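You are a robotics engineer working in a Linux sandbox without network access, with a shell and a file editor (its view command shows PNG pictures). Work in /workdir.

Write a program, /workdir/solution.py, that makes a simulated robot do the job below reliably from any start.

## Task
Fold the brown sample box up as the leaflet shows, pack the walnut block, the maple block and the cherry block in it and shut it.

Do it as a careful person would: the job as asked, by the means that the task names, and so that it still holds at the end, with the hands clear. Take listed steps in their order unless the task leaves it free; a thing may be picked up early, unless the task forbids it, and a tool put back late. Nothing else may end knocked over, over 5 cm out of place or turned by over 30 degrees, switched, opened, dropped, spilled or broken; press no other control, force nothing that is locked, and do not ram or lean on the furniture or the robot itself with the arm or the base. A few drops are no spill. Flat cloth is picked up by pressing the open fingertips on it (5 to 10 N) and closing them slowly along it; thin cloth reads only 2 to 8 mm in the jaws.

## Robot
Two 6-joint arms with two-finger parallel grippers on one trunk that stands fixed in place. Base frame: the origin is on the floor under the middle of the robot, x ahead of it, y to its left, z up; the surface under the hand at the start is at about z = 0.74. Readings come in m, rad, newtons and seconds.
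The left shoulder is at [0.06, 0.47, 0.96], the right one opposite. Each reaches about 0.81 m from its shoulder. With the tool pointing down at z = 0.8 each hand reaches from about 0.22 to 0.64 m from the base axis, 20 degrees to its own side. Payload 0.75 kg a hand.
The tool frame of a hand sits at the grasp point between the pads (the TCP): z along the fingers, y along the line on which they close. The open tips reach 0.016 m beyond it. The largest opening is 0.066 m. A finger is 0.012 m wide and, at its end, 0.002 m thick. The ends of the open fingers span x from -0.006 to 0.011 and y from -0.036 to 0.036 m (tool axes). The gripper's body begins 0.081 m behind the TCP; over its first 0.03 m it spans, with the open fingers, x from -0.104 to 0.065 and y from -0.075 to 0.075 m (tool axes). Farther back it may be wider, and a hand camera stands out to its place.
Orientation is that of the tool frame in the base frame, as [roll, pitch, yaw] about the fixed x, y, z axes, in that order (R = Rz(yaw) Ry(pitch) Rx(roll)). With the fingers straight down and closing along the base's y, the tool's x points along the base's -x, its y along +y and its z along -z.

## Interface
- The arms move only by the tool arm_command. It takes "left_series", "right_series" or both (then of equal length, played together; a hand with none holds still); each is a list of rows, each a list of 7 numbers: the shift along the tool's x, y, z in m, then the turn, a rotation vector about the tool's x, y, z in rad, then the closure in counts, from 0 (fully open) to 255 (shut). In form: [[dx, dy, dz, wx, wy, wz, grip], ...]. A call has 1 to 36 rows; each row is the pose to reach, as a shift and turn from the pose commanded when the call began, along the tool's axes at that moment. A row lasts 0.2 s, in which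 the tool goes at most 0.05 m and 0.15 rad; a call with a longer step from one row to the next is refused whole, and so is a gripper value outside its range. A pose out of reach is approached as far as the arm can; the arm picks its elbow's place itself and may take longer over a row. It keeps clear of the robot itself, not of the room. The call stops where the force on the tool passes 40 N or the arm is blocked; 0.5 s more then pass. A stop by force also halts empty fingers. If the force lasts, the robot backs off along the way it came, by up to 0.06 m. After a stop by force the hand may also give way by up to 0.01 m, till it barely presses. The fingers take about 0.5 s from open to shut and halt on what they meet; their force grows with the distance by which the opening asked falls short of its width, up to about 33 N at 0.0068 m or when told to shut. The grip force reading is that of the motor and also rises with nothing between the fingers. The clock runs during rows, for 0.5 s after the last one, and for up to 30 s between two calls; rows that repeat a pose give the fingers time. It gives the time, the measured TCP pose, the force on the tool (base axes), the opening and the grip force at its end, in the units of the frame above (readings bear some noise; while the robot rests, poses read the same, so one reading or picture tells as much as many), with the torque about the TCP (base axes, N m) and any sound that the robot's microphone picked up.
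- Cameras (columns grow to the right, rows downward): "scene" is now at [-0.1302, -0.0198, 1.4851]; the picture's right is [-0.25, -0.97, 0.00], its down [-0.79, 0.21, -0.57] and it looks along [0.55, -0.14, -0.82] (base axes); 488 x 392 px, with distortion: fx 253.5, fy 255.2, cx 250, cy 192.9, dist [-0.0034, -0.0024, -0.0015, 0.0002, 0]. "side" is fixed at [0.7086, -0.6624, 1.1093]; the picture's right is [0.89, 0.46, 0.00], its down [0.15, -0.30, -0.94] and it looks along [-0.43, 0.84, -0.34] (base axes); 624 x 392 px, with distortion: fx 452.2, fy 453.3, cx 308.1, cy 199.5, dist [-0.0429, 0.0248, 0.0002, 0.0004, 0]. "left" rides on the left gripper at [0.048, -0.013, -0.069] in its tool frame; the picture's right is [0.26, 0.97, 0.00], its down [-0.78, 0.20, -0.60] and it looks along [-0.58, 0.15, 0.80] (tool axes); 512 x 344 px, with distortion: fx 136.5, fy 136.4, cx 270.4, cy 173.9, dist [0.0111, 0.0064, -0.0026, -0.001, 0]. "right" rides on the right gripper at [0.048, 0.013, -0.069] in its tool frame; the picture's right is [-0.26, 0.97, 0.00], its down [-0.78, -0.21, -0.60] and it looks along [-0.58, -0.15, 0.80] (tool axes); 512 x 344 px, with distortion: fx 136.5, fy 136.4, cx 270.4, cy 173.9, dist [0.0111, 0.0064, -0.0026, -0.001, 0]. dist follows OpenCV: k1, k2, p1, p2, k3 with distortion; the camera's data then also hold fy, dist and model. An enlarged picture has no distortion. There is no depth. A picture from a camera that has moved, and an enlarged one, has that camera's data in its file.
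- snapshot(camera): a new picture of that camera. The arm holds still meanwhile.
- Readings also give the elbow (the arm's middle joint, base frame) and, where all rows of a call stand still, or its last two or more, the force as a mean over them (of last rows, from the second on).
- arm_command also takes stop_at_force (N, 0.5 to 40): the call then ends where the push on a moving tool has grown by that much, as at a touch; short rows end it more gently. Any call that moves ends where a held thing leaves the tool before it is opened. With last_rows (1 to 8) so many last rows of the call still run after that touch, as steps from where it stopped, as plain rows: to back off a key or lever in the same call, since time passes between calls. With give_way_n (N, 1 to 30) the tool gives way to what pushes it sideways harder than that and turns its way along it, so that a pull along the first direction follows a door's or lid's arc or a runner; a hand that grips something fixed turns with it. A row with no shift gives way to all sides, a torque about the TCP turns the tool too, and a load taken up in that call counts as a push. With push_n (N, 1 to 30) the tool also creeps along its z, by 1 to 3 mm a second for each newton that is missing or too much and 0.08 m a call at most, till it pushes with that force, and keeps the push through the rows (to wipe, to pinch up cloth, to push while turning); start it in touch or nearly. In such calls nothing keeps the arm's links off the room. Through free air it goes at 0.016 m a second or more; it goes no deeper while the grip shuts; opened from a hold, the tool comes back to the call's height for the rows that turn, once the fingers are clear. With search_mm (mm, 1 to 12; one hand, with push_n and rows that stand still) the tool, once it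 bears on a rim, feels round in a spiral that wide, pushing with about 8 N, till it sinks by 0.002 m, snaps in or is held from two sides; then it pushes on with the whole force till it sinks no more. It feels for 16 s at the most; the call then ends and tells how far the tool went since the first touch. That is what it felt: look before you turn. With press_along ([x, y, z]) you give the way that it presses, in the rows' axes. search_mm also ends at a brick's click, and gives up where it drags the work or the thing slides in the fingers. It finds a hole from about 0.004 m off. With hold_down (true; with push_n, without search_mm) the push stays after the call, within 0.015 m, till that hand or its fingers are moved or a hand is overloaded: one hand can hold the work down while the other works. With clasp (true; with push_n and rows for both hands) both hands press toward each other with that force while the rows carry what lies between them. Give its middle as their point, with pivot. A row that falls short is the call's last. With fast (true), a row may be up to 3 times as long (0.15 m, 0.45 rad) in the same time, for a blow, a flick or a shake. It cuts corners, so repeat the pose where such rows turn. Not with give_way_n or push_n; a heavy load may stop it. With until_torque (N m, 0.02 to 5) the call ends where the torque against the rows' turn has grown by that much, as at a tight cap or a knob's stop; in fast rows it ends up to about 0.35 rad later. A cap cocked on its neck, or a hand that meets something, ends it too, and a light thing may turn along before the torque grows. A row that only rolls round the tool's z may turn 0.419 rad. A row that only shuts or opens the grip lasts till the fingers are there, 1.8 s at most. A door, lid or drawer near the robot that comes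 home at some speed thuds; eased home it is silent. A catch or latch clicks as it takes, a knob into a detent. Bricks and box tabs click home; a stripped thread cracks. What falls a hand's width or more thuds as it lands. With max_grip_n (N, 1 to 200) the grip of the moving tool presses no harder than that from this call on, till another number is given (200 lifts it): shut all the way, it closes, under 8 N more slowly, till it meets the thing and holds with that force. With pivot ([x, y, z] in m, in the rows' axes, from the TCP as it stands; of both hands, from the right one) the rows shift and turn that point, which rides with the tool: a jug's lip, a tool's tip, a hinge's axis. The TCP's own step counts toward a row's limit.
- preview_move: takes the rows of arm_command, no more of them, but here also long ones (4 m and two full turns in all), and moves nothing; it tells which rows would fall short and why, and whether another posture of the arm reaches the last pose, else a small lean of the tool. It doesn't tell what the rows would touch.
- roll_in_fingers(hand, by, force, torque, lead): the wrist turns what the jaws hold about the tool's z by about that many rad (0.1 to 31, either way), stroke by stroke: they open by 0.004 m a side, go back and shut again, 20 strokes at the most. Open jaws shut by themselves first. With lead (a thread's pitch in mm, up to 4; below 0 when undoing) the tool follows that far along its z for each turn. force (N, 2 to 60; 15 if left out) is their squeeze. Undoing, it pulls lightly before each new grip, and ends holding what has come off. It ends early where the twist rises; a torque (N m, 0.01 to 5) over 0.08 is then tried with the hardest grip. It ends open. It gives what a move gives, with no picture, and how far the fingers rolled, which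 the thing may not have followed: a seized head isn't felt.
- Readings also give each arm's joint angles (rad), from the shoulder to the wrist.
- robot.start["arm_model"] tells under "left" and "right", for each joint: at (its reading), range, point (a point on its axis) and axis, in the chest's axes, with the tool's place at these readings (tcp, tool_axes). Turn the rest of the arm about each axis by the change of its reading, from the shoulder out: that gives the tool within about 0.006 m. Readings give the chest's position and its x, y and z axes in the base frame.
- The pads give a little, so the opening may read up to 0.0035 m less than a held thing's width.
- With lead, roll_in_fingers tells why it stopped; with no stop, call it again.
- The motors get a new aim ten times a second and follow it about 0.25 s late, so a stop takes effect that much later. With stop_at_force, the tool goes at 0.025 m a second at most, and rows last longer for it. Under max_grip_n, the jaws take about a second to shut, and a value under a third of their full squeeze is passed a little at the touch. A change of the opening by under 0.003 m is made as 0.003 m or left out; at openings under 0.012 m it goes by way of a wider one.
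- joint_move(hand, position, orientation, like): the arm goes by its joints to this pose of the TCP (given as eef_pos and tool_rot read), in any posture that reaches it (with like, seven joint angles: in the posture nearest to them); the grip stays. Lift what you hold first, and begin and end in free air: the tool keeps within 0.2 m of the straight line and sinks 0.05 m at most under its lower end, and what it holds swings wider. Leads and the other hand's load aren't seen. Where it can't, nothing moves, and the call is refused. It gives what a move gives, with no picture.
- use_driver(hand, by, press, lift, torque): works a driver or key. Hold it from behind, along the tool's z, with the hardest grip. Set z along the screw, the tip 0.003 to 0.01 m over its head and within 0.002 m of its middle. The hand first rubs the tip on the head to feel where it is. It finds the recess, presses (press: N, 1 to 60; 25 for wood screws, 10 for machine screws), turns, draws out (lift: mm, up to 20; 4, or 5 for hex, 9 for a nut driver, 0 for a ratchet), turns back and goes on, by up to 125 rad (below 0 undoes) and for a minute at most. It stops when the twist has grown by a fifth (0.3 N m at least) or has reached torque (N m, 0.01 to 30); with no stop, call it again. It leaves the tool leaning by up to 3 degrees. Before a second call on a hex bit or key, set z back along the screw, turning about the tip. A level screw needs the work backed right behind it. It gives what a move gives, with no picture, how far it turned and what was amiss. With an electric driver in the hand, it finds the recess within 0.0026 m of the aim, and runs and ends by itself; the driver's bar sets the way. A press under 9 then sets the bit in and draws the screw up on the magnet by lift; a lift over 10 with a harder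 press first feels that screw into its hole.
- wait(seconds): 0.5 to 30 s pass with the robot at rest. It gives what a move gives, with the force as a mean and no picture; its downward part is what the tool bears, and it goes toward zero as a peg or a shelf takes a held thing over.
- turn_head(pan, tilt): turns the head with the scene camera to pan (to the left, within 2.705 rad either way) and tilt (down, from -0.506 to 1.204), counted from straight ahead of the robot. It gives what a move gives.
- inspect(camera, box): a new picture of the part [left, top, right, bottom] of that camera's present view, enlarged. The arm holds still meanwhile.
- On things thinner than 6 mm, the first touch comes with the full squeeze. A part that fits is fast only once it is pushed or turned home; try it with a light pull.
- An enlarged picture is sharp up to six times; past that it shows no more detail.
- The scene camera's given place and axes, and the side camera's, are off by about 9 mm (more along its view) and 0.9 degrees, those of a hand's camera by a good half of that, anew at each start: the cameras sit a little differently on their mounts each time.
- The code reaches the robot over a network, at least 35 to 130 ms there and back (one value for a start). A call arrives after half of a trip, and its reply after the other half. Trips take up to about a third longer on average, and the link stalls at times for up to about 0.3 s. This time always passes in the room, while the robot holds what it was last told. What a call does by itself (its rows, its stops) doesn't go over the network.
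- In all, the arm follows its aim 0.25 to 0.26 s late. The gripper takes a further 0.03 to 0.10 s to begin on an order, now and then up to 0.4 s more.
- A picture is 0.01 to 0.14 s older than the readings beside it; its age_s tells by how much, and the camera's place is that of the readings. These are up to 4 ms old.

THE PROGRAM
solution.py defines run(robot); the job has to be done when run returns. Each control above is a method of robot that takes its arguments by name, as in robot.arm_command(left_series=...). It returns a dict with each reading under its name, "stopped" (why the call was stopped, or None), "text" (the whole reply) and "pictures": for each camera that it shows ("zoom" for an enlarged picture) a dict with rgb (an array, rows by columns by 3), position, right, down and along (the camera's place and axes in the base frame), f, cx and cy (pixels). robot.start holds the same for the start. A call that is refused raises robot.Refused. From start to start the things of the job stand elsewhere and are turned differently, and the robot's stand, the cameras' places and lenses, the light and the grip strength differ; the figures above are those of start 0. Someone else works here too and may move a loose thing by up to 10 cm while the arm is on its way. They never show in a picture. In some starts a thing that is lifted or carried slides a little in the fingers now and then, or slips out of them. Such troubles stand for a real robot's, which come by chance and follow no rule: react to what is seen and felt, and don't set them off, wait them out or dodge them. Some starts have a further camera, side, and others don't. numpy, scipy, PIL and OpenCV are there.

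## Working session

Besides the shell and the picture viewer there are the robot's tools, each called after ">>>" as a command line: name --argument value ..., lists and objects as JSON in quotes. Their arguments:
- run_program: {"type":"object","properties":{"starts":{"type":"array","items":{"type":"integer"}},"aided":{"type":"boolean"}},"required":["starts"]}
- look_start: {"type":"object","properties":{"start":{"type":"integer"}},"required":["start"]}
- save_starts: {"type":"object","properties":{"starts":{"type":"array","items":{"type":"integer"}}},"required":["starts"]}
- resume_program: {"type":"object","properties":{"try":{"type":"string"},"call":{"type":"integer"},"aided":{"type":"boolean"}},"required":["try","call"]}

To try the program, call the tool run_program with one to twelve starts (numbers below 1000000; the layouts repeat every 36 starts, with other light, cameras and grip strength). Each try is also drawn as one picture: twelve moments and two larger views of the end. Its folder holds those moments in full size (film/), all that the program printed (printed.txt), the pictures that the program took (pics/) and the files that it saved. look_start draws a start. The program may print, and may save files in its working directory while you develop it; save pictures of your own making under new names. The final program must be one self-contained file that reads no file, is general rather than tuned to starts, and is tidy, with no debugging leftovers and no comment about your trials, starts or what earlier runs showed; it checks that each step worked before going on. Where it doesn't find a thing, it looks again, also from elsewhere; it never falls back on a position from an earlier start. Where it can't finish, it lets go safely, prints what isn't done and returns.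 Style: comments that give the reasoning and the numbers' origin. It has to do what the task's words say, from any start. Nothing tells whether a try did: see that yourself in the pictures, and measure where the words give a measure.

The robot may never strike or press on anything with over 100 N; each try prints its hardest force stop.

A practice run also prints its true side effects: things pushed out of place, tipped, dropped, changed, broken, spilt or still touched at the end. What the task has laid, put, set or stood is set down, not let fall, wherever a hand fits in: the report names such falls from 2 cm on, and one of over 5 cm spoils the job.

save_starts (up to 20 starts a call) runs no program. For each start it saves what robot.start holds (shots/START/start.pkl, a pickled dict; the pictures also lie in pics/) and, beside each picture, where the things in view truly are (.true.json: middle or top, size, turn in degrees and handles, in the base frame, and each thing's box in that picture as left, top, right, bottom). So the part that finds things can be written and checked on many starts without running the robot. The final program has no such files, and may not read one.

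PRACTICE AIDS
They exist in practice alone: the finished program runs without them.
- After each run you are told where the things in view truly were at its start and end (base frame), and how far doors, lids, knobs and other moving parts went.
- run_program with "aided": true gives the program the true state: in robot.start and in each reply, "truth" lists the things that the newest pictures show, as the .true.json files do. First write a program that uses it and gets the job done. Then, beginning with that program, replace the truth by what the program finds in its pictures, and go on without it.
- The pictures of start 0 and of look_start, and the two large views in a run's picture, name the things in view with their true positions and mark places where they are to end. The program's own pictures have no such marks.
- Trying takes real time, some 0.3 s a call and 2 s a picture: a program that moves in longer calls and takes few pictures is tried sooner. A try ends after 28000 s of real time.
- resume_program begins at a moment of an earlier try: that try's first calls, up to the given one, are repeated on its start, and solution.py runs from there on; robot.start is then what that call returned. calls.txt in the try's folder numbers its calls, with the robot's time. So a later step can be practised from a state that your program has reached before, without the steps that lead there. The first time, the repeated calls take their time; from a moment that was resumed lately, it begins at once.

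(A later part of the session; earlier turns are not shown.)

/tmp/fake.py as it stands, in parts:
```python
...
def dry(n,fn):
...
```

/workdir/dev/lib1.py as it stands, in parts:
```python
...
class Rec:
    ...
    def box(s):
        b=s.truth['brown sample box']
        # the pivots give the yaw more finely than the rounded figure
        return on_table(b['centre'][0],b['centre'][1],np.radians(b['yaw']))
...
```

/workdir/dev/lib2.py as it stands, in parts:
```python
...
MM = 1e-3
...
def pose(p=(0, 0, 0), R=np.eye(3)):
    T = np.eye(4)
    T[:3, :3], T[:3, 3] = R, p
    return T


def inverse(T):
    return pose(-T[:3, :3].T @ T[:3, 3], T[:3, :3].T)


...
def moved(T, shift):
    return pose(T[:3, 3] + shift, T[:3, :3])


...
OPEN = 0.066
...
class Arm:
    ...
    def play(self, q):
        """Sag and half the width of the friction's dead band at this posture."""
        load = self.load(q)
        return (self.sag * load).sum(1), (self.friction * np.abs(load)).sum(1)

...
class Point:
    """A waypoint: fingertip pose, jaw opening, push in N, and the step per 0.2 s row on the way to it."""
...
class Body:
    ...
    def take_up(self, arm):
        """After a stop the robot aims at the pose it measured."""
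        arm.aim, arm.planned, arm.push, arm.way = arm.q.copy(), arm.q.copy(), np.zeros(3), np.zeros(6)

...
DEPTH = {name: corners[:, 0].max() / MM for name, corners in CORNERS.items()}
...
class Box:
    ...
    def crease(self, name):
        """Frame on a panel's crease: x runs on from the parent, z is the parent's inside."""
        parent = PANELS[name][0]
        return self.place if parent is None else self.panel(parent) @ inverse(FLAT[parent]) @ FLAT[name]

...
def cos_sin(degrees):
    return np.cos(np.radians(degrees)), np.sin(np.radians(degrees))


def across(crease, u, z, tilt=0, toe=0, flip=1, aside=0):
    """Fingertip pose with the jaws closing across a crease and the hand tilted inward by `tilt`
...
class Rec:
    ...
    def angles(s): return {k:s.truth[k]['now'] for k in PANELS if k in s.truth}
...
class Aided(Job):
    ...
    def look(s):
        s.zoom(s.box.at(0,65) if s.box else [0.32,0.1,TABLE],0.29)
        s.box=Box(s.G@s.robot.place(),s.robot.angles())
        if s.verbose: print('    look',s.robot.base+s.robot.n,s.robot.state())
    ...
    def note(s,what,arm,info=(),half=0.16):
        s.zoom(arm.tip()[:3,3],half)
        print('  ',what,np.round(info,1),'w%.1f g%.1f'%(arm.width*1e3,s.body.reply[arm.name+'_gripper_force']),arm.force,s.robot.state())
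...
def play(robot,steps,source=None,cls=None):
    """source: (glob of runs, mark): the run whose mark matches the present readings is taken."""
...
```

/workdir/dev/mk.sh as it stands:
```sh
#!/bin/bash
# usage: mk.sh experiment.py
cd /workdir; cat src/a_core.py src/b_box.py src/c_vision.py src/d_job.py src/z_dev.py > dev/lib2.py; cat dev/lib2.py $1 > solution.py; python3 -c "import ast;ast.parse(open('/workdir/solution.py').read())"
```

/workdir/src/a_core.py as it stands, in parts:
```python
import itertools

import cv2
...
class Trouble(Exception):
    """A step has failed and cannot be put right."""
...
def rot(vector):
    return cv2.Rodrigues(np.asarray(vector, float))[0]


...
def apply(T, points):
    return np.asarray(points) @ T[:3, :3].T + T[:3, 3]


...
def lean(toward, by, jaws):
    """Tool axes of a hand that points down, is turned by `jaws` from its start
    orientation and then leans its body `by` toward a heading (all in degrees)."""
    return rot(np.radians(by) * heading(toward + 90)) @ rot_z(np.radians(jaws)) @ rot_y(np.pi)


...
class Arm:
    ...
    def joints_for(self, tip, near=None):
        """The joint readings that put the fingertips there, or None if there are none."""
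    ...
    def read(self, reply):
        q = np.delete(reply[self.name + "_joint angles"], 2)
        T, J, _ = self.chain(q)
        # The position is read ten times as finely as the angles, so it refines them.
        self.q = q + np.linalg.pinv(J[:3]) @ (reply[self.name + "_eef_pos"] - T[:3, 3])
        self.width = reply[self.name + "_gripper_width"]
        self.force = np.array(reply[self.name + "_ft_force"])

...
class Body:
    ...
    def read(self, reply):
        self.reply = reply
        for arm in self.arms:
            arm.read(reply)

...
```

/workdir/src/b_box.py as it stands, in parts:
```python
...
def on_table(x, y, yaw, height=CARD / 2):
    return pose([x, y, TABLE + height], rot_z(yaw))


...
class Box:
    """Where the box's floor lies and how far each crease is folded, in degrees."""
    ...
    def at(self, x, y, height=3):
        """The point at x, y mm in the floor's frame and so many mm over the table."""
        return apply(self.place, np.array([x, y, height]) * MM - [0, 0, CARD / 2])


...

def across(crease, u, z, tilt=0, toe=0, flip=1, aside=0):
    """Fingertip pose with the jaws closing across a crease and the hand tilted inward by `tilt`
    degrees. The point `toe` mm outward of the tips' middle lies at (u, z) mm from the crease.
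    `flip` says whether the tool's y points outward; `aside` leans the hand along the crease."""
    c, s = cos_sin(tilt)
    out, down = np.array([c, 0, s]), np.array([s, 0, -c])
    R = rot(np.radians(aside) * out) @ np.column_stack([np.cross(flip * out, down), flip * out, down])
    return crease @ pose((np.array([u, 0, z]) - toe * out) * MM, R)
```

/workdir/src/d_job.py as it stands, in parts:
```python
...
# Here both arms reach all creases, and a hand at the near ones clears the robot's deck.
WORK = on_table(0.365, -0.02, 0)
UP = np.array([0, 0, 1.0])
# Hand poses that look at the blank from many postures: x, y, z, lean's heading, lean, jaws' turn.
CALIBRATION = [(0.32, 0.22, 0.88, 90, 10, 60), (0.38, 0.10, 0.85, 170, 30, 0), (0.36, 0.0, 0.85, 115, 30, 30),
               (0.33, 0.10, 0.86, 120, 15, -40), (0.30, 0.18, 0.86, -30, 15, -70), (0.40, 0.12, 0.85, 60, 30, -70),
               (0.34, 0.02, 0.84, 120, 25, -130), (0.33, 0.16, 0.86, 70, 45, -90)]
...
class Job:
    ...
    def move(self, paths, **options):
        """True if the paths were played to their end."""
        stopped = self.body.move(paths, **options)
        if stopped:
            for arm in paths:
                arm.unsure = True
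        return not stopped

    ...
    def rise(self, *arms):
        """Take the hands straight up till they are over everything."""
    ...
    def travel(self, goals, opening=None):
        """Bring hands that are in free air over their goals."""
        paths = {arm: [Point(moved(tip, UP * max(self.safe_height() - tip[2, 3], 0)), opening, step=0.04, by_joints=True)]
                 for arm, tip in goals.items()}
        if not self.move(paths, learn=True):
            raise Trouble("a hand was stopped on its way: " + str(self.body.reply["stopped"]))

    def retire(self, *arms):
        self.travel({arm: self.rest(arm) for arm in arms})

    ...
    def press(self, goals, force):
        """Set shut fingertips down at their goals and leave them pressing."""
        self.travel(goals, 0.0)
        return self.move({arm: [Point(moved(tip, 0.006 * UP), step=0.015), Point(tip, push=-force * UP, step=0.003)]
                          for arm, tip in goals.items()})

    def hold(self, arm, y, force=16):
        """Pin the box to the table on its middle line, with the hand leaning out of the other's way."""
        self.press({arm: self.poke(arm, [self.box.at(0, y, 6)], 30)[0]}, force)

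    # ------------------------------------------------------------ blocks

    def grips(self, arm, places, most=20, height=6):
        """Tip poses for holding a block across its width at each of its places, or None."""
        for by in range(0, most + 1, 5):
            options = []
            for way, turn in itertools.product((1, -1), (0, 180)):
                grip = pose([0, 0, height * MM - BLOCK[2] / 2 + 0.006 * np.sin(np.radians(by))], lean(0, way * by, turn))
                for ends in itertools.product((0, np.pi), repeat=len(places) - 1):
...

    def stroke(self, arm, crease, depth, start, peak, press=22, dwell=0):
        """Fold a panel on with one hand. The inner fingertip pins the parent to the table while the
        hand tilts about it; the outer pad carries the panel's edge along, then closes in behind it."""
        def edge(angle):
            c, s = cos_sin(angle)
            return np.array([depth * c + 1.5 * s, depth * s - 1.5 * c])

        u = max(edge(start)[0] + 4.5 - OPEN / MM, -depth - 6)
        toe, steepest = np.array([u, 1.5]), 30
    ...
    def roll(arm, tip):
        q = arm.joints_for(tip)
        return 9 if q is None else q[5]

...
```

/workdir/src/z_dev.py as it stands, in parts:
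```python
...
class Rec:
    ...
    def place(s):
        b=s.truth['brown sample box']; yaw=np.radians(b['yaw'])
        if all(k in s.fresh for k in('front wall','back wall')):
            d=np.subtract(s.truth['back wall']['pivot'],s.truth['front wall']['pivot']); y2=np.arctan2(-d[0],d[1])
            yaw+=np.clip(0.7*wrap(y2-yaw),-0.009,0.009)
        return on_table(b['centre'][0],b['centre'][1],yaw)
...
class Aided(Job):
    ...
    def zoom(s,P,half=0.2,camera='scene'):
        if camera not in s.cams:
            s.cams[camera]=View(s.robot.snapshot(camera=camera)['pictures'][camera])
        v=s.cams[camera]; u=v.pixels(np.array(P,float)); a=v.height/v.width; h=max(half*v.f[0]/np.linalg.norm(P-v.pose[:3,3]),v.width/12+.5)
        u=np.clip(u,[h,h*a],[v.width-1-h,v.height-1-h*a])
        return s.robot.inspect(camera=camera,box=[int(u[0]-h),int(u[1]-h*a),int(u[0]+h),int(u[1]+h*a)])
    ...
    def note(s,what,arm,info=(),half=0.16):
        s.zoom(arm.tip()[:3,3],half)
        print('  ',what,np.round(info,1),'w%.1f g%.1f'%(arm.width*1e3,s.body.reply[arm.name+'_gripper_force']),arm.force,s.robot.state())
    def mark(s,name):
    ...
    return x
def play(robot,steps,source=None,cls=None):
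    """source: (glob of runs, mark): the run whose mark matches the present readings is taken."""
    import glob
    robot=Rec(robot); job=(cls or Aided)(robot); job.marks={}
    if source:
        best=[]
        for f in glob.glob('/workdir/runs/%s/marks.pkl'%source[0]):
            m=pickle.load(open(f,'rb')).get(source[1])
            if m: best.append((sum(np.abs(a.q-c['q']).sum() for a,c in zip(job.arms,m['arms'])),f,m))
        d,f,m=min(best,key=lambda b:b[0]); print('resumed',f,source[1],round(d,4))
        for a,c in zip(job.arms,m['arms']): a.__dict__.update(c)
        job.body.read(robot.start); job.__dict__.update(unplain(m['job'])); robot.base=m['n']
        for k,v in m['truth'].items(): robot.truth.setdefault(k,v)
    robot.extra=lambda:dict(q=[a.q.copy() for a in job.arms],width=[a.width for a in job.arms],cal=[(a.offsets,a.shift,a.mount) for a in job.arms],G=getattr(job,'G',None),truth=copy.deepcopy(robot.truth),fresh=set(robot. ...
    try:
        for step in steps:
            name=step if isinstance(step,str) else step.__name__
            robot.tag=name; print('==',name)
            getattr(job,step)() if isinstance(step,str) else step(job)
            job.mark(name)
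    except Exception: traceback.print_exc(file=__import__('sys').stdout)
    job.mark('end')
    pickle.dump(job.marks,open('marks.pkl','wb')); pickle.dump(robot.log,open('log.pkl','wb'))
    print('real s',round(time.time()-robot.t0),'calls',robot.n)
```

```bash
cd /workdir; cat > dev/s2.py <<'EOF'
def stroke2(self, arm, crease, depth, start, peak, press=22, grip=9, own=True, steepest=30):
    def edge(angle):
        c, s = cos_sin(angle)
        return np.array([depth * c + 1.5 * s, depth * s - 1.5 * c])
    u = max(edge(start)[0] + 4.5 - OPEN / MM, -depth - 6)
    toe = np.array([u, 1.5])
    met, path = min((edge(start) - toe) @ cos_sin(88), depth - 22), []
    for angle in np.arange(start, max(peak, start + 1) + 0.1, 2.0):
        reach = edge(angle) - toe
        c, s = cos_sin(angle)
        tilt = np.degrees(np.arctan2(*reach[::-1]) - np.arcsin(min(met / np.linalg.norm(reach), 1)))
        if path:
            if tilt > steepest and angle - steepest < 60 and path[-1][1] <= steepest: break
            tilt = max(min(tilt, steepest, path[-1][1] + 4), path[-1][1])
        else: tilt = -2
        if angle < 90 + tilt: width = reach @ cos_sin(tilt)
        else:
            width = (1.5 - u * s + 1.5 * c) / np.sin(np.radians(angle - tilt))
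            if (toe + width * np.array(cos_sin(tilt))) @ (c, s) < 14 or reach @ cos_sin(tilt) < 4: break
        path.append((angle, tilt, min(width, OPEN / MM)))
    def tip(tilt, width): return across(crease, u, 1.5, tilt, -width / 2, flip)
    flip = min((1, -1), key=lambda f: abs(self.roll(arm, across(crease, u, 1.5, 0, -30, f))))
    _, tilt, width = path[0]
    down = tip(tilt, width)
    self.travel({arm: down}, OPEN)
    going = self.move({arm: [Point(moved(down, 0.005 * UP), step=0.012), Point(down, push=-5 * UP, step=0.003), Point(down, (width - 0.5) * MM, -5 * UP, dwell=1)]})
    # thin the path to rows of at most 3 degrees or 3 mm
    rows=[path[0]]
    for p in path[1:]:
        if abs(p[1]-rows[-1][1])>2.4 or abs(p[2]-rows[-1][2])>2.4 or p is path[-1]: rows.append(p)
    pts=[Point(moved(down,-0.001*UP), push=-press * UP, dwell=3), Point(moved(down,-0.001*UP), (width - 8) * MM, -press * UP, dwell=2)]
    pts+=[Point(tip(t, w), (w - (8 if a < 90 else 2)) * MM, -press * UP, 0.02) for a, t, w in rows[1:]]
    opt=dict(push_n=press) if own else {}
    if going: going=self.move({arm: pts}, max_grip_n=grip, **opt)
    arm.unsure=arm.unsure or own
    T=inverse(crease)@arm.tip(); print('   toes',[((T[:3,3]+k*flip*T[:3,1]*arm.width/2)[[0,2]]*1e3).round(1) for k in(-1,1)],'u %.1f rows %d'%(u,len(pts)+5))
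    self.note("peak", arm, path[-1])
    if own: self.body.take_up(arm)
    T=arm.tip()
    self.move({arm: [Point(moved(T, 0.003*UP+T[:3,1]*flip*(OPEN-arm.width)/2), OPEN, step=0.005)]})
    self.rise(arm)
def strokes(job,name,arm,along,n,**kw):
    for k in range(n):
        a=job.box.angles[name]; r=DEPTH[name]
        if name=='wall top': r=49.6; a+=job.box.angles['inner wall']
        if a>84: break
        stroke2(job,arm,job.box.crease(name)@pose([0,along*MM,0]),r,a,166,**kw); job.look()
EOF
cat > dev/x2.py <<'EOF'
def t(job):
    strokes(job,'far side',job.right,-35,5)
    job.retire(job.right)
    strokes(job,'far wing',job.left,0,2)
def run(robot):
    play(robot,[t],('025_*','place_blank'))
EOF
cat dev/s2.py dev/x2.py > /tmp/x.py; bash dev/mk.sh /tmp/x.py
```

```text
(no output)
```

>>> resume_program --try "025_start5" --call 92 --aided true

```text
start 5: the program ran to its end; ended at 218 s after 33 calls; force stops 2, the hardest at 40 N; side effects: none; picture: runs/026_start5/film.png
truly, at the start (base frame, m): brown sample box middle [0.329, 0.026, 0.741], turned 23.0 degrees; walnut block middle [0.564, 0.159, 0.749], turned -75.0 degrees; brown sample box inside top [0.328, 0.028, 0.743], turned 23.0 degrees; maple block middle [0.552, 0.032, 0.749], turned -17.0 degrees; cherry block middle [0.608, -0.079, 0.749], turned -91.0 degrees; brown sample box left front ear middle [0.276, -0.113, 0.741], turned to -0.0 degrees (shut 90.0, open 0.0); brown sample box inner wall middle [0.391, -0.117, 0.741], turned to 0.0 degrees (shut 90.0, open 0.0); brown sample box wall top middle [0.381, -0.093, 0.741], turned to -0.0 degrees (shut 90.0, open 0.0); brown sample box front wall middle [0.371, -0.069, 0.741], turned to -0.0 degrees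 (shut 90.0, open 0.0); brown sample box left side middle [0.234, -0.015, 0.741], turned to 0.0 degrees (shut 90.0, open 0.0); brown sample box right front ear middle [0.467, -0.03, 0.741], turned to -0.0 degrees (shut 90.0, open 0.0); brown sample box back wall middle [0.288, 0.122, 0.741], turned to -0.0 degrees (shut 90.0, open 0.0); brown sample box left back ear middle [0.193, 0.08, 0.741], turned to 0.0 degrees (shut 90.0, open 0.0); brown sample box lid middle [0.248, 0.213, 0.741], turned to -0.0 degrees (shut 90.0, open 0.0); brown sample box left lid wing middle [0.161, 0.178, 0.741], turned to 0.0 degrees (shut 90.0, open 0.0); brown sample box right side middle [0.425, 0.068, 0.741], turned to 0.0 degrees (shut 90.0, open 0.0)
truly, at the end (base frame, m): brown sample box middle [0.377, -0.01, 0.742], turned 3.0 degrees; walnut block middle [0.531, 0.316, 0.749], turned 2.0 degrees; brown sample box inside top [0.377, -0.008, 0.743], turned 3.0 degrees; maple block middle [0.509, 0.398, 0.749], turned 1.0 degrees; cherry block middle [0.529, -0.215, 0.749], turned -179.0 degrees; brown sample box right side middle [0.481, -0.004, 0.742], turned to 0.0 degrees (shut 90.0, open 0.0); brown sample box right front ear middle [0.487, -0.111, 0.742], turned to 0.0 degrees (shut 90.0, open 0.0); brown sample box front wall middle [0.383, -0.114, 0.742], turned to 0.0 degrees (shut 90.0, open 0.0); brown sample box wall top middle [0.384, -0.14, 0.742], turned to -0.0 degrees (shut 90.0, open 0.0); brown sample box right back ear middle [0.475, 0.099, 0.742], turned to 0.0 degrees (shut 90.0, open 0.0); brown sample box inner wall middle [0.386, -0.165, 0.742], turned to 0.0 degrees (shut 90.0, open 0.0); brown sample box back wall middle [0.371, 0.094, 0.742],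 turned to -0.0 degrees (shut 90.0, open 0.0); brown sample box left side middle [0.273, -0.016, 0.742], turned to 0.0 degrees (shut 90.0, open 0.0); brown sample box left front ear middle [0.279, -0.122, 0.742], turned to 0.0 degrees (shut 90.0, open 0.0); brown sample box right lid wing middle [0.46, 0.201, 0.742], turned to 0.1 degrees (shut 90.0, open 0.0); brown sample box left back ear middle [0.268, 0.088, 0.742], turned to 0.1 degrees (shut 90.0, open 0.0)
truly, parts that move: brown sample box left front ear turns from 90 (shut) to 0 (open) degrees: -0 at the start, -0 to -0 on the way, 0 at the end; brown sample box inner wall turns from 90 (shut) to 0 (open) degrees: 0 at the start, 0 to 0 on the way, 0 at the end; brown sample box wall top turns from 90 (shut) to 0 (open) degrees: -0 at the start, -0 to -0 on the way, -0 at the end; brown sample box front wall turns from 90 (shut) to 0 (open) degrees: -0 at the start, -0 to -0 on the way, 0 at the end; brown sample box left side turns from 90 (shut) to 0 (open) degrees: 0 at the start, 0 to 0 on the way, 0 at the end; brown sample box right front ear turns from 90 (shut) to 0 (open) degrees: -0 at the start, -0 to -0 on the way, 0 at the end; brown sample box back wall turns from 90 (shut) to 0 (open) degrees: -0 at the start, -0 to -0 on the way, -0 at the end; brown sample box left back ear turns from 90 (shut) to 0 (open) degrees: 0 at the start, 0 to 0.1 on the way, 0.1 at the end
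resumed /workdir/runs/025_start5/marks.pkl place_blank 0.0078
== t
  ! 95 t ['stopped in row 4 (right hand): the force on the tool passed its limit at 40 N (the readings are from after the stop); the commanded pose is now the measured one']
   toes [array([-16.8,   4.4]), array([44.2,  2. ])] u -16.4 rows 18
   peak [42.  29.3 57.9] w61.0 g0.0 [-20.5 -20.4   2.8] [0.368, -0.016] y3 t0 fs=1
    look 100 [0.367, -0.016] y3 t0 
   toes [array([-10.1,   0.3]), array([32.5, 24.5])] u -16.4 rows 18
   peak [42.5 29.3 57.8] w49.0 g0.0 [-0.6  6.8 25.6] [0.373, -0.012] y3 t0 
    look 108 [0.372, -0.014] y3 t0 
  ! 111 t ['stopped in row 4 (right hand): the force on the tool passed its limit at 40 N (the readings are from after the stop); the commanded pose is now the measured one']
   toes [array([-15.8,   3.9]), array([45.2,  1.5])] u -16.4 rows 18
   peak [42.  29.3 57.9] w61.0 g0.0 [-20.3 -19.3   1.8] [0.371, -0.014] y3 t0 
    look 116 [0.371, -0.014] y3 t0 
   toes [array([-10. ,   0.4]), array([32.9, 24.4])] u -16.4 rows 18
   peak [42.3 29.3 57.8] w49.2 g0.0 [ 0.5  6.7 23.7] [0.378, -0.008] y3 t0 
    look 124 [0.377, -0.01] y3 t0 
Traceback (most recent call last):
  File "solution.py", line 980, in play
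    getattr(job,step)() if isinstance(step,str) else step(job)
                                                     ~~~~^^^^^
  File "solution.py", line 1034, in t
    strokes(job,'far side',job.right,-35,5)
    ~~~~~~~^^^^^^^^^^^^^^^^^^^^^^^^^^^^^^^^
  File "solution.py", line 1032, in strokes
    stroke2(job,arm,job.box.crease(name)@pose([0,along*MM,0]),r,a,166,**kw); job.look()
    ~~~~~~~^^^^^^^^^^^^^^^^^^^^^^^^^^^^^^^^^^^^^^^^^^^^^^^^^^^^^^^^^^^^^^^^
  File "solution.py", line 1011, in stroke2
    going = self.move({arm: [Point(moved(down, 0.005 * UP), step=0.012), Point(down, push=-5 * UP, step=0.003), Point(down, (width - 0.5) * MM, -5 * UP, dwell=1)]})
  File "solution.py", line 584, in move
    stopped = self.body.move(paths, **options)
  File "solution.py", line 262, in move
    postures, openings, pushes = zip(*self.rows(arm, points))
                                      ~~~~~~~~~^^^^^^^^^^^^^
  File "solution.py", line 251, in rows
    raise Trouble(f"the {arm.name} hand cannot go straight to {point.tip[:3, 3].round(3)}")
<run_path>.Trouble: the right hand cannot go straight to [ 0.474 -0.044  0.747]
MARK end 125 t 218
real s 56 calls 33
```

```bash
cd /workdir; python3 - <<'EOF'
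p='src/b_box.py'; s=open(p).read()
a=s.index("def across(")
s=s[:a]+'''def across(crease, u, z, width, tilt=0, aside=0, flip=1):
    """Fingertip pose with the jaws closing across a crease. The low corner of the outer finger's
    end lies at (u, z) mm from the crease. The hand leans outward by `tilt` degrees and toward
    the crease's y by `aside`; `flip` says whether the tool's y points outward."""
    c, s = cos_sin(tilt)
    out, down = np.array([c, 0, -s]), np.array([-s, 0, -c])
    R = rot(-np.radians(aside) * out) @ np.column_stack([np.cross(flip * out, down), flip * out, down])
    corner = width / 2 * out + 6 * np.clip(aside / 5, -1, 1) * np.sign(R[1, 0]) * R[:, 0]
    return crease @ pose((np.array([u, 0, z]) - corner) * MM, R)
'''
open(p,'w').write(s)
p='src/d_job.py'; s=open(p).read()
s=s.replace("WORK = on_table(0.365, -0.02, 0)","WORK = on_table(0.365, -0.05, 0)")
a=s.index("    def hold(self"); b=s.index("    # ------------------------------------------------------------ blocks")
s=s[:a]+'''    def hold(self, arm, x, y, force=21):
        """Pin the box to the table. The hand leans out of the other's way, with its big camera behind it."""
        R = self.box.place[:3, :3] @ lean(-90 * arm.sign, 30, -90 * arm.sign)
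        self.press({arm: pose(self.box.at(x, y, 5), R)}, force)

'''+s[b:]
a=s.index("    def stroke(self")
s=s[:a]+'''    def stance(self, arm, name, along, aside, tilt=9):
        """The frame at a spot on a crease, and a function that places the hand in it."""
        crease = moved(self.box.crease(name), self.box.place[:3, 1] * along * MM)
        aside *= -arm.sign * np.sign(crease[1, 1])
        options = [functools.partial(across, crease, tilt=tilt, aside=aside, flip=flip) for flip in (1, -1)]
        if aside:
            return crease, max(options, key=lambda hand: hand(0, 0, 0)[1, 0] * arm.sign)
        return crease, min(options, key=lambda hand: abs(self.roll(arm, hand(40, 0, 60))))

    @staticmethod
    def roll(arm, tip):
        q = arm.joints_for(tip)
        return 9 if q is None else q[5]

    def crack(self, arm, crease, hand, depth, grip=7, peak=48):
        """Give a flat panel its first bend; True if the pad kept its hold to the end."""
        out, force, width = crease[:3, 0], 2 * grip - 1, 58
        down = hand(depth + 4, -1.5, 66)
        self.travel({arm: down}, OPEN)
        going = self.move({arm: [Point(moved(down, 0.005 * UP), step=0.012), Point(down, push=-4 * UP, step=0.003)]})
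        self.note("down", arm)
        going = going and self.move({arm: [Point(down, 0.056, -0.3 * force * out - 4 * UP, dwell=1),
                                           Point(down, 0.034, -force * out - 4 * UP, dwell=4)]}, max_grip_n=grip)
        self.note("grip", arm)
        points = []
        for angle in np.arange(4, peak + 1, 4):
            c, s = cos_sin(angle)
            lift = CREASE_TORQUE / (depth * MM) * min(angle / 16, 1)
            points.append(Point(hand(depth * c + 1.5 * s, depth * s - 1.5 * c, width), push=-force * out + (lift - force * s) / c * UP, step=0.006))
        for k in range(0, len(points), 4):
            going = going and self.move({arm: points[k:k + 4]})
            self.note("lift", arm)
        kept = going and (arm.width > 0.038)
        tip = arm.tip(arm.planned)
        self.move({arm: [Point(tip, OPEN, dwell=1), Point(moved(tip, 0.02 * out), step=0.008)]}, max_grip_n=200)
        return kept

    def sweep(self, arm, crease, hand, depth, start, peak, dwell=0):
        """Push a panel that stands off the table round to `peak` degrees with the outer finger."""
        out, lever = crease[:3, 0], depth - 14

        def point(angle, clear=0, force=CREASE_TORQUE / (depth * MM)):
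            c, s = cos_sin(angle)
            u, z = (depth * c + 1.5 * s, max(depth * s - 14, 0)) if angle < 80 else (lever * c + 1.5 * s, lever * s - 1.5 * c)
            return Point(hand(u + clear, z, 60), push=force * (c * UP - s * out), step=0.008)

        first = point(start, 7, 0)
        self.travel({arm: first.tip}, 0.06)
        going = self.move({arm: [Point(moved(first.tip, 0.01 * UP), step=0.015), first]
                           + [point(a, -3 * np.clip((80 - a) / 30, 0, 1)) for a in np.linspace(start, peak, int((peak - start) / 6) + 2)]})
        self.note("peak", arm)
        if going and dwell:
            self.robot.wait(seconds=dwell)
        rest = 0.58 * peak - 7
        self.move({arm: [point(a, force=0) for a in np.linspace(peak, rest, int((peak - rest) / 10) + 2)] + [point(rest, 7, 0)]})
        self.rise(arm)

    def fold(self, name, arm, spot, crack_at, sweep_at, aside, wanted, peak):
        """Fold a panel till it stays at the wanted angle or over, while the other hand pins its parent."""
        holder = self.right if arm is self.left else self.left
        self.hold(holder, *spot)
        for _ in range(6):
            self.look()
            angle = self.box.angles[name]
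            if angle >= wanted:
                self.rise(holder)
                return
            if angle < 9:
                self.crack(arm, *self.stance(arm, name, crack_at, aside), DEPTH[name])
                self.rise(arm)
            else:
                self.sweep(arm, *self.stance(arm, name, sweep_at, aside), DEPTH[name], angle, peak)
        raise Trouble(f"the {name} does not stay up")

    def fold_sides(self):
        for name, x in (("far side", -15), ("near side", 15)):
            self.fold(name, self.right, (x, 20), 15, -40, 22, 80, 166)
        self.retire(*self.arms)

    def fold_wings(self):
        for name, x in (("far wing", -15), ("near wing", 15)):
            self.fold(name, self.left, (x, 180), -30, 25, 22, 80, 168)
        self.retire(*self.arms)
'''
s=s.replace("UP = np.array([0, 0, 1.0])\n","UP = np.array([0, 0, 1.0])\n# N m that a crease 150 mm long takes while it gives way.\nCREASE_TORQUE = 0.17\n")
open(p,'w').write(s)
p='src/a_core.py'; s=open(p).read(); s=s.replace("import itertools\n","import functools\nimport itertools\n"); open(p,'w').write(s)
p='src/z_dev.py'; s=open(p).read()
s=s.replace("""def play(robot,steps,source=None,cls=None):""","""def play(robot,steps,source=None,cls=None,quiet=False):""")
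s=s.replace("""    robot=Rec(robot); job=""","""    import sys; real=sys.stdout
    if quiet: sys.stdout=open('out.txt','w')
    robot=Rec(robot); job=""")
s=s.replace("""    print('real s',""","""    sys.stdout.flush(); sys.stdout=real
    print('real s',""")
s=s.replace("""        print('  ',what,np.round(info,1),""","""        print('  ',what,s.robot.base+s.robot.n,((apply(inverse(s.box.place),arm.tip()[:3,3]))*1e3).round(1),((arm.tip()-arm.tip(arm.planned))[:3,3]*1e3).round(1),""")
s=s.replace("        s.zoom(arm.tip()[:3,3],half)\n","        s.zoom(s.box.at(0,65),0.29)\n")
open(p,'w').write(s)
EOF
cat > dev/x2.py <<'EOF'
def run(robot):
    play(robot,['place_blank','fold_sides','fold_wings'],('025_*','place_blank'),quiet=True)
EOF
bash dev/mk.sh dev/x2.py
cat > /tmp/t3.py <<'EOF'
exec(open('/tmp/fake.py').read())
def g(job):
    job.box=Box(WORK); job.note=lambda *a:None
    c,s=job.crack,job.sweep; cur=[None]
    st=job.stance
    def stance(arm,name,*a): cur[0]=name; F,h=st(arm,name,*a); print(name,job.left.planned.round(2),arm.joints_for(h(45,0,60)).round(2),h(45,0,60)[:3,0].round(2),h(45,0,60)[:3,2].round(2)); return F,h
    def crack(*a): c(*a); job.box.angles[cur[0]]=20
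    def sweep(*a): s(*a); job.box.angles[cur[0]]=88
    job.stance,job.crack,job.sweep=stance,crack,sweep
    job.fold_sides(); job.fold_wings(); print(job.nrows)
dry(1,g)
EOF
python3 /tmp/t3.py
```

```text
far side [0.93 0.8  1.47 0.64 0.52 1.99] [0.69 1.02 0.96 0.45 1.07 2.09] [0.06 0.93 0.37] [-0.15  0.37 -0.92]
far side [0.93 0.8  1.47 0.64 0.52 1.99] [0.61 0.9  1.22 0.49 0.98 1.94] [0.06 0.93 0.37] [-0.15  0.37 -0.92]
near side [0.88 0.85 1.37 0.61 0.59 2.  ] [1.11 0.57 1.9  0.14 0.26 2.52] [-0.06  0.93  0.37] [ 0.15  0.37 -0.92]
near side [0.88 0.85 1.37 0.61 0.59 2.  ] [1.04 0.48 2.1  0.4  0.16 2.2 ] [-0.06  0.93  0.37] [ 0.15  0.37 -0.92]
far wing [ 0.26 -0.28  2.01 -0.    1.41  0.26] [0.54 0.81 1.39 0.52 0.93 1.83] [ 0.06 -0.93  0.37] [-0.15 -0.37 -0.92]
far wing [0.54 0.67 1.36 0.46 1.09 1.93] [0.44 0.74 1.54 0.54 0.9  1.7 ] [ 0.06 -0.93  0.37] [-0.15 -0.37 -0.92]
near wing [0.48 0.49 1.68 0.5  0.99 1.8 ] [0.96 0.41 2.24 0.88 0.13 1.65] [-0.06 -0.93  0.37] [ 0.15 -0.37 -0.92]
near wing [0.96 0.16 2.22 0.27 0.37 2.27] [0.84 0.34 2.41 1.56 0.14 0.85] [-0.06 -0.93  0.37] [ 0.15 -0.37 -0.92]
532
```

```bash
cd /workdir; python3 - <<'EOF'
p='src/d_job.py'; s=open(p).read()
s=s.replace("WORK = on_table(0.365, -0.05, 0)","WORK = on_table(0.38, -0.05, 0)")
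s=s.replace("aside, tilt=9):","aside, tilt=8):")
s=s.replace("        if aside:\n            return crease","        if abs(crease[0, 0]) > 0.7:\n            return crease")
s=s.replace('''(("far side", -15), ("near side", 15)):
            self.fold(name, self.right, (x, 20), 15, -40, 22, 80, 166)''','''(("near side", 22, 0), ("far side", -15, 22)):
            self.fold(name, self.right, (x, 20), 15, -42, aside, 80, 166)''')
s=s.replace('''(("far wing", -15), ("near wing", 15)):
            self.fold(name, self.left, (x, 180), -30, 25, 22, 80, 168)''','''(("near wing", 22, 0), ("far wing", -15, 22)):
            self.fold(name, self.left, (x, 180), -30, 27, aside, 80, 168)''')
s=s.replace("for name, x in ((","for name, x, aside in ((")
open(p,'w').write(s)
EOF
bash dev/mk.sh dev/x2.py; python3 /tmp/t3.py
```

```text
near side [0.85 0.9  1.28 0.58 0.64 2.01] [ 1.15  0.71  1.54 -0.17  0.84  2.83] [0. 1. 0.] [ 0.14 -0.   -0.99]
near side [0.85 0.9  1.28 0.58 0.64 2.01] [ 1.1   0.59  1.8  -0.19  0.7   2.81] [0. 1. 0.] [ 0.14 -0.   -0.99]
far side [0.91 0.83 1.42 0.62 0.55 2.  ] [0.68 1.06 0.88 0.43 1.09 2.09] [0.05 0.93 0.37] [-0.13  0.37 -0.92]
far side [0.91 0.83 1.42 0.62 0.55 2.  ] [0.59 0.93 1.16 0.47 1.   1.94] [0.05 0.93 0.37] [-0.13  0.37 -0.92]Traceback (most recent call last):
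  File "/tmp/t3.py", line 11, in <module>
    dry(1,g)
    ~~~^^^^^
  File "<string>", line 24, in dry
  File "/tmp/t3.py", line 10, in g
    job.fold_sides(); job.fold_wings(); print(job.nrows)
                      ~~~~~~~~~~~~~~^^
  File "<string>", line 857, in fold_wings
  File "<string>", line 836, in fold
  File "<string>", line 648, in hold
  File "<string>", line 642, in press
  File "<string>", line 588, in move
  File "<string>", line 20, in move
  File "<string>", line 252, in rows
Trouble: the right hand cannot go straight to [0.402 0.13  0.751]
```

>>> resume_program --try "025_start5" --call 92 --aided true

```text
start 5: the program ran to its end; ended at 265 s after 93 calls; force stops 0; side effects: sample box is still touched; picture: runs/027_start5/film.png
truly, at the start (base frame, m): brown sample box middle [0.329, 0.026, 0.741], turned 23.0 degrees; walnut block middle [0.564, 0.159, 0.749], turned -75.0 degrees; brown sample box inside top [0.328, 0.028, 0.743], turned 23.0 degrees; maple block middle [0.552, 0.032, 0.749], turned -17.0 degrees; cherry block middle [0.608, -0.079, 0.749], turned -91.0 degrees; brown sample box left front ear middle [0.276, -0.113, 0.741], turned to -0.0 degrees (shut 90.0, open 0.0); brown sample box inner wall middle [0.391, -0.117, 0.741], turned to 0.0 degrees (shut 90.0, open 0.0); brown sample box wall top middle [0.381, -0.093, 0.741], turned to -0.0 degrees (shut 90.0, open 0.0); brown sample box front wall middle [0.371, -0.069, 0.741], turned to -0.0 degrees (shut 90.0, open 0.0); brown sample box left side middle [0.234, -0.015, 0.741], turned to 0.0 degrees (shut 90.0, open 0.0); brown sample box right front ear middle [0.467, -0.03, 0.741], turned to -0.0 degrees (shut 90.0, open 0.0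); brown sample box back wall middle [0.288, 0.122, 0.741], turned to -0.0 degrees (shut 90.0, open 0.0); brown sample box left back ear middle [0.193, 0.08, 0.741], turned to 0.0 degrees (shut 90.0, open 0.0); brown sample box lid middle [0.248, 0.213, 0.741], turned to -0.0 degrees (shut 90.0, open 0.0); brown sample box left lid wing middle [0.161, 0.178, 0.741], turned to 0.0 degrees (shut 90.0, open 0.0); brown sample box right side middle [0.425, 0.068, 0.741], turned to 0.0 degrees (shut 90.0, open 0.0)
truly, at the end (base frame, m): brown sample box middle [0.392, -0.043, 0.741], turned 0.0 degrees; walnut block middle [0.531, 0.316, 0.749], turned 2.0 degrees; brown sample box inside top [0.392, -0.041, 0.743], turned 0.0 degrees; maple block middle [0.509, 0.398, 0.749], turned 1.0 degrees; cherry block middle [0.529, -0.215, 0.749], turned -179.0 degrees; brown sample box left side middle [0.288, -0.043, 0.742], turned to 0.0 degrees (shut 90.0, open 0.0); brown sample box back wall middle [0.392, 0.062, 0.741], turned to 0.0 degrees (shut 90.0, open 0.0); brown sample box right side middle [0.497, -0.042, 0.742], turned to 0.0 degrees (shut 90.0, open 0.0); brown sample box left back ear middle [0.288, 0.06, 0.742], turned to 0.0 degrees (shut 90.0, open 0.0); brown sample box right back ear middle [0.496, 0.061, 0.742], turned to 0.0 degrees (shut 90.0, open 0.0); brown sample box left front ear middle [0.289, -0.15, 0.742], turned to 0.0 degrees (shut 90.0, open 0.0); brown sample box front wall middle [0.393, -0.147, 0.742], turned to 0.0 degrees (shut 90.0, open 0.0); brown sample box right front ear middle [0.497, -0.149, 0.742], turned to 0.0 degrees (shut 90.0, open 0.0); brown sample box wall top middle [0.393, -0.173, 0.742], turned to -0.0 degrees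 (shut 90.0, open 0.0); brown sample box lid middle [0.392, 0.161, 0.741], turned to -0.0 degrees (shut 90.0, open 0.0); brown sample box inner wall middle [0.393, -0.198, 0.742], turned to -0.0 degrees (shut 90.0, open 0.0)
truly, parts that move: brown sample box left front ear turns from 90 (shut) to 0 (open) degrees: -0 at the start, -0 to -0 on the way, 0 at the end; brown sample box inner wall turns from 90 (shut) to 0 (open) degrees: 0 at the start, 0 to 0 on the way, -0 at the end; brown sample box wall top turns from 90 (shut) to 0 (open) degrees: -0 at the start, -0 to -0 on the way, -0 at the end; brown sample box front wall turns from 90 (shut) to 0 (open) degrees: -0 at the start, -0 to 0.1 on the way, 0 at the end; brown sample box left side turns from 90 (shut) to 0 (open) degrees: 0 at the start, 0 to 10.7 on the way, 0 at the end; brown sample box right front ear turns from 90 (shut) to 0 (open) degrees: -0 at the start, -0 to -0 on the way, 0 at the end; brown sample box back wall turns from 90 (shut) to 0 (open) degrees: -0 at the start, -0 to -0 on the way, 0 at the end; brown sample box left back ear turns from 90 (shut) to 0 (open) degrees: 0 at the start, 0 to 0 on the way, 0 at the end
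real s 120 calls 93
```

```bash
cd /workdir; cut -c1-190 runs/027_start5/out.txt | head -90
```

```text
resumed /workdir/runs/025_start5/marks.pkl place_blank 0.0078
== place_blank
    look 93 [0.37, -0.016] y3 t0 
    look 99 [0.384, -0.044] y1 t0 
MARK place_blank 99 t 177
== fold_sides
    look 102 [0.384, -0.045] y1 t0 
   down 105 [-99.1  12.9   2.3] [-1.2 -2.1 -0.8] w65.8 g0.0 [-3.5 -6.9  9.9] [0.384, -0.045] y1 t0 
   grip 107 [-98.   13.3   1.4] [-0.  -1.7 -1.7] w52.3 g5.1 [-13.2  -8.9   9.4] [0.385, -0.045] y1 t0 
   lift 109 [-96.3  13.1   9.7] [ 0.3 -1.9 -5.3] w49.0 g4.5 [-10.5  -1.7 -12.4] [0.388, -0.045] y1 t0 ns=11
   lift 111 [-75.9  10.2  27.2] [16.  -4.6  0.5] w35.8 g0.0 [-2.4 -1.5 -7.9] [0.389, -0.045] y1 t0 
   lift 113 [-69.8   8.2  32.1] [14.4 -6.6 -4.5] w35.8 g0.0 [-1.7 -2.3 -8.1] [0.389, -0.045] y1 t0 
    look 116 [0.388, -0.045] y1 t0 
   down 119 [-97.4  12.8   2.4] [ 0.6 -2.2 -0.7] w65.5 g0.0 [-0.4 -0.1 12. ] [0.388, -0.045] y1 t0 
   grip 121 [-98.1  12.7   1.5] [-0.2 -2.3 -1.6] w53.3 g4.3 [-13.8  -8.6  10.1] [0.389, -0.045] y1 t0 
   lift 123 [-96.7  13.    9.8] [-0.1 -2.  -5.3] w53.5 g5.1 [ -8.6   3.  -11.3] [0.389, -0.044] y1 t0 ns=11
   lift 125 [-76.1  10.1  28.1] [15.8 -4.7  1.5] w34.3 g0.1 [-0.3  0.  -7.6] [0.39, -0.044] y1 t0 
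   lift 127 [-70.    7.5  32.1] [14.2 -7.3 -4.4] w34.3 g0.1 [-1.4 -1.6 -7.3] [0.39, -0.044] y1 t0 
    look 130 [0.39, -0.044] y1 t0 
   down 133 [-98.5  13.2   2. ] [-0.6 -1.8 -1.1] w66.0 g0.1 [ 1.2  2.7 11.3] [0.39, -0.044] y1 t0 
   grip 135 [-97.1  12.7   1.6] [ 0.8 -2.3 -1.5] w56.4 g5.1 [-9.   0.5 10. ] [0.39, -0.044] y1 t0 
   lift 137 [-96.2  13.3   9. ] [ 0.3 -1.7 -6.1] w56.2 g4.5 [ -7.    4.3 -11.3] [0.39, -0.044] y1 t0 ns=10
   lift 139 [-76.   10.3  27.4] [15.9 -4.5  0.7] w40.8 g0.1 [-2.5 -1.7 -8.6] [0.391, -0.043] y1 t0 
   lift 141 [-69.8   6.9  30.6] [14.4 -7.9 -5.9] w34.8 g0.0 [-0.9 -1.  -8.9] [0.391, -0.043] y1 t0 
    look 144 [0.391, -0.043] y1 t0 
   down 147 [-98.   13.1   2. ] [-0.1 -1.9 -1.1] w65.8 g0.1 [-1.9 -2.3  8.3] [0.391, -0.043] y1 t0 
   grip 149 [-96.2  12.6   1.8] [ 1.7 -2.4 -1.3] w58.8 g4.3 [-10.3  -2.3   8.1] [0.391, -0.043] y1 t0 
   lift 151 [-95.7  12.8   9.1] [ 0.9 -2.2 -6. ] w57.6 g4.4 [ -9.    2.  -11.4] [0.391, -0.043] y1 t0 ns=10
   lift 153 [-75.1  11.1  28. ] [16.8 -3.7  1.3] w41.8 g0.0 [-2.  -2.4 -8.2] [0.392, -0.043] y1 t0 
   lift 155 [-70.    7.1  30.7] [14.2 -7.7 -5.8] w35.5 g0.1 [-1.3 -2.  -8.6] [0.392, -0.043] y1 t0 
    look 158 [0.392, -0.043] y1 t0 
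   down 161 [-98.8  12.5   2. ] [-0.9 -2.5 -1.1] w65.8 g0.1 [-3.4 -6.3 10.5] [0.392, -0.043] y1 t0 
   grip 163 [-97.7  12.4   1.3] [ 0.3 -2.6 -1.8] w55.7 g6.0 [-9.1  3.1 10.7] [0.392, -0.043] y1 t0 
   lift 165 [-97.1  12.8   7.8] [-0.6 -2.2 -7.3] w55.7 g4.9 [-11.4  -3.5 -12.7] [0.392, -0.043] y0 t0 ns=8
   lift 167 [-75.   10.9  27.9] [16.8 -4.   1.2] w41.5 g0.1 [-1.6 -2.5 -8.4] [0.392, -0.043] y0 t0 
   lift 169 [-69.4   6.8  30.9] [14.7 -8.1 -5.6] w34.3 g0.0 [-1.4 -1.7 -7.7] [0.392, -0.043] y0 t0 
    look 172 [0.392, -0.043] y0 t0 
   down 175 [-98.1  12.7   2.1] [-0.2 -2.3 -1. ] w66.0 g0.0 [-4.5 -7.4  9.4] [0.392, -0.043] y0 t0 
   grip 177 [-97.3  12.    1.6] [ 0.6 -3.  -1.5] w55.9 g4.6 [-14.   -8.6   9.6] [0.392, -0.043] y0 t0 
   lift 179 [-96.8  12.6   8.3] [-0.2 -2.4 -6.7] w55.9 g5.2 [-11.3  -4.7 -11. ] [0.392, -0.043] y0 t0 ns=9
   lift 181 [-74.9  10.9  28.4] [17.  -4.1  1.7] w42.5 g0.0 [-0.7 -0.1 -8.2] [0.393, -0.043] y0 t0 
   lift 183 [-69.2   7.4  32.1] [14.8 -7.6 -4.5] w33.6 g0.1 [-1.5 -2.5 -8.1] [0.392, -0.043] y0 t0 
Traceback (most recent call last):
  File "solution.py", line 984, in play
    getattr(job,step)() if isinstance(step,str) else step(job)
    ~~~~~~~~~~~~~~~~~^^
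  File "solution.py", line 852, in fold_sides
    self.fold(name, self.right, (x, 20), 15, -42, aside, 80, 166)
    ~~~~~~~~~^^^^^^^^^^^^^^^^^^^^^^^^^^^^^^^^^^^^^^^^^^^^^^^^^^^^
  File "solution.py", line 848, in fold
    raise Trouble(f"the {name} does not stay up")
<run_path>.Trouble: the near side does not stay up
MARK end 185 t 265
```

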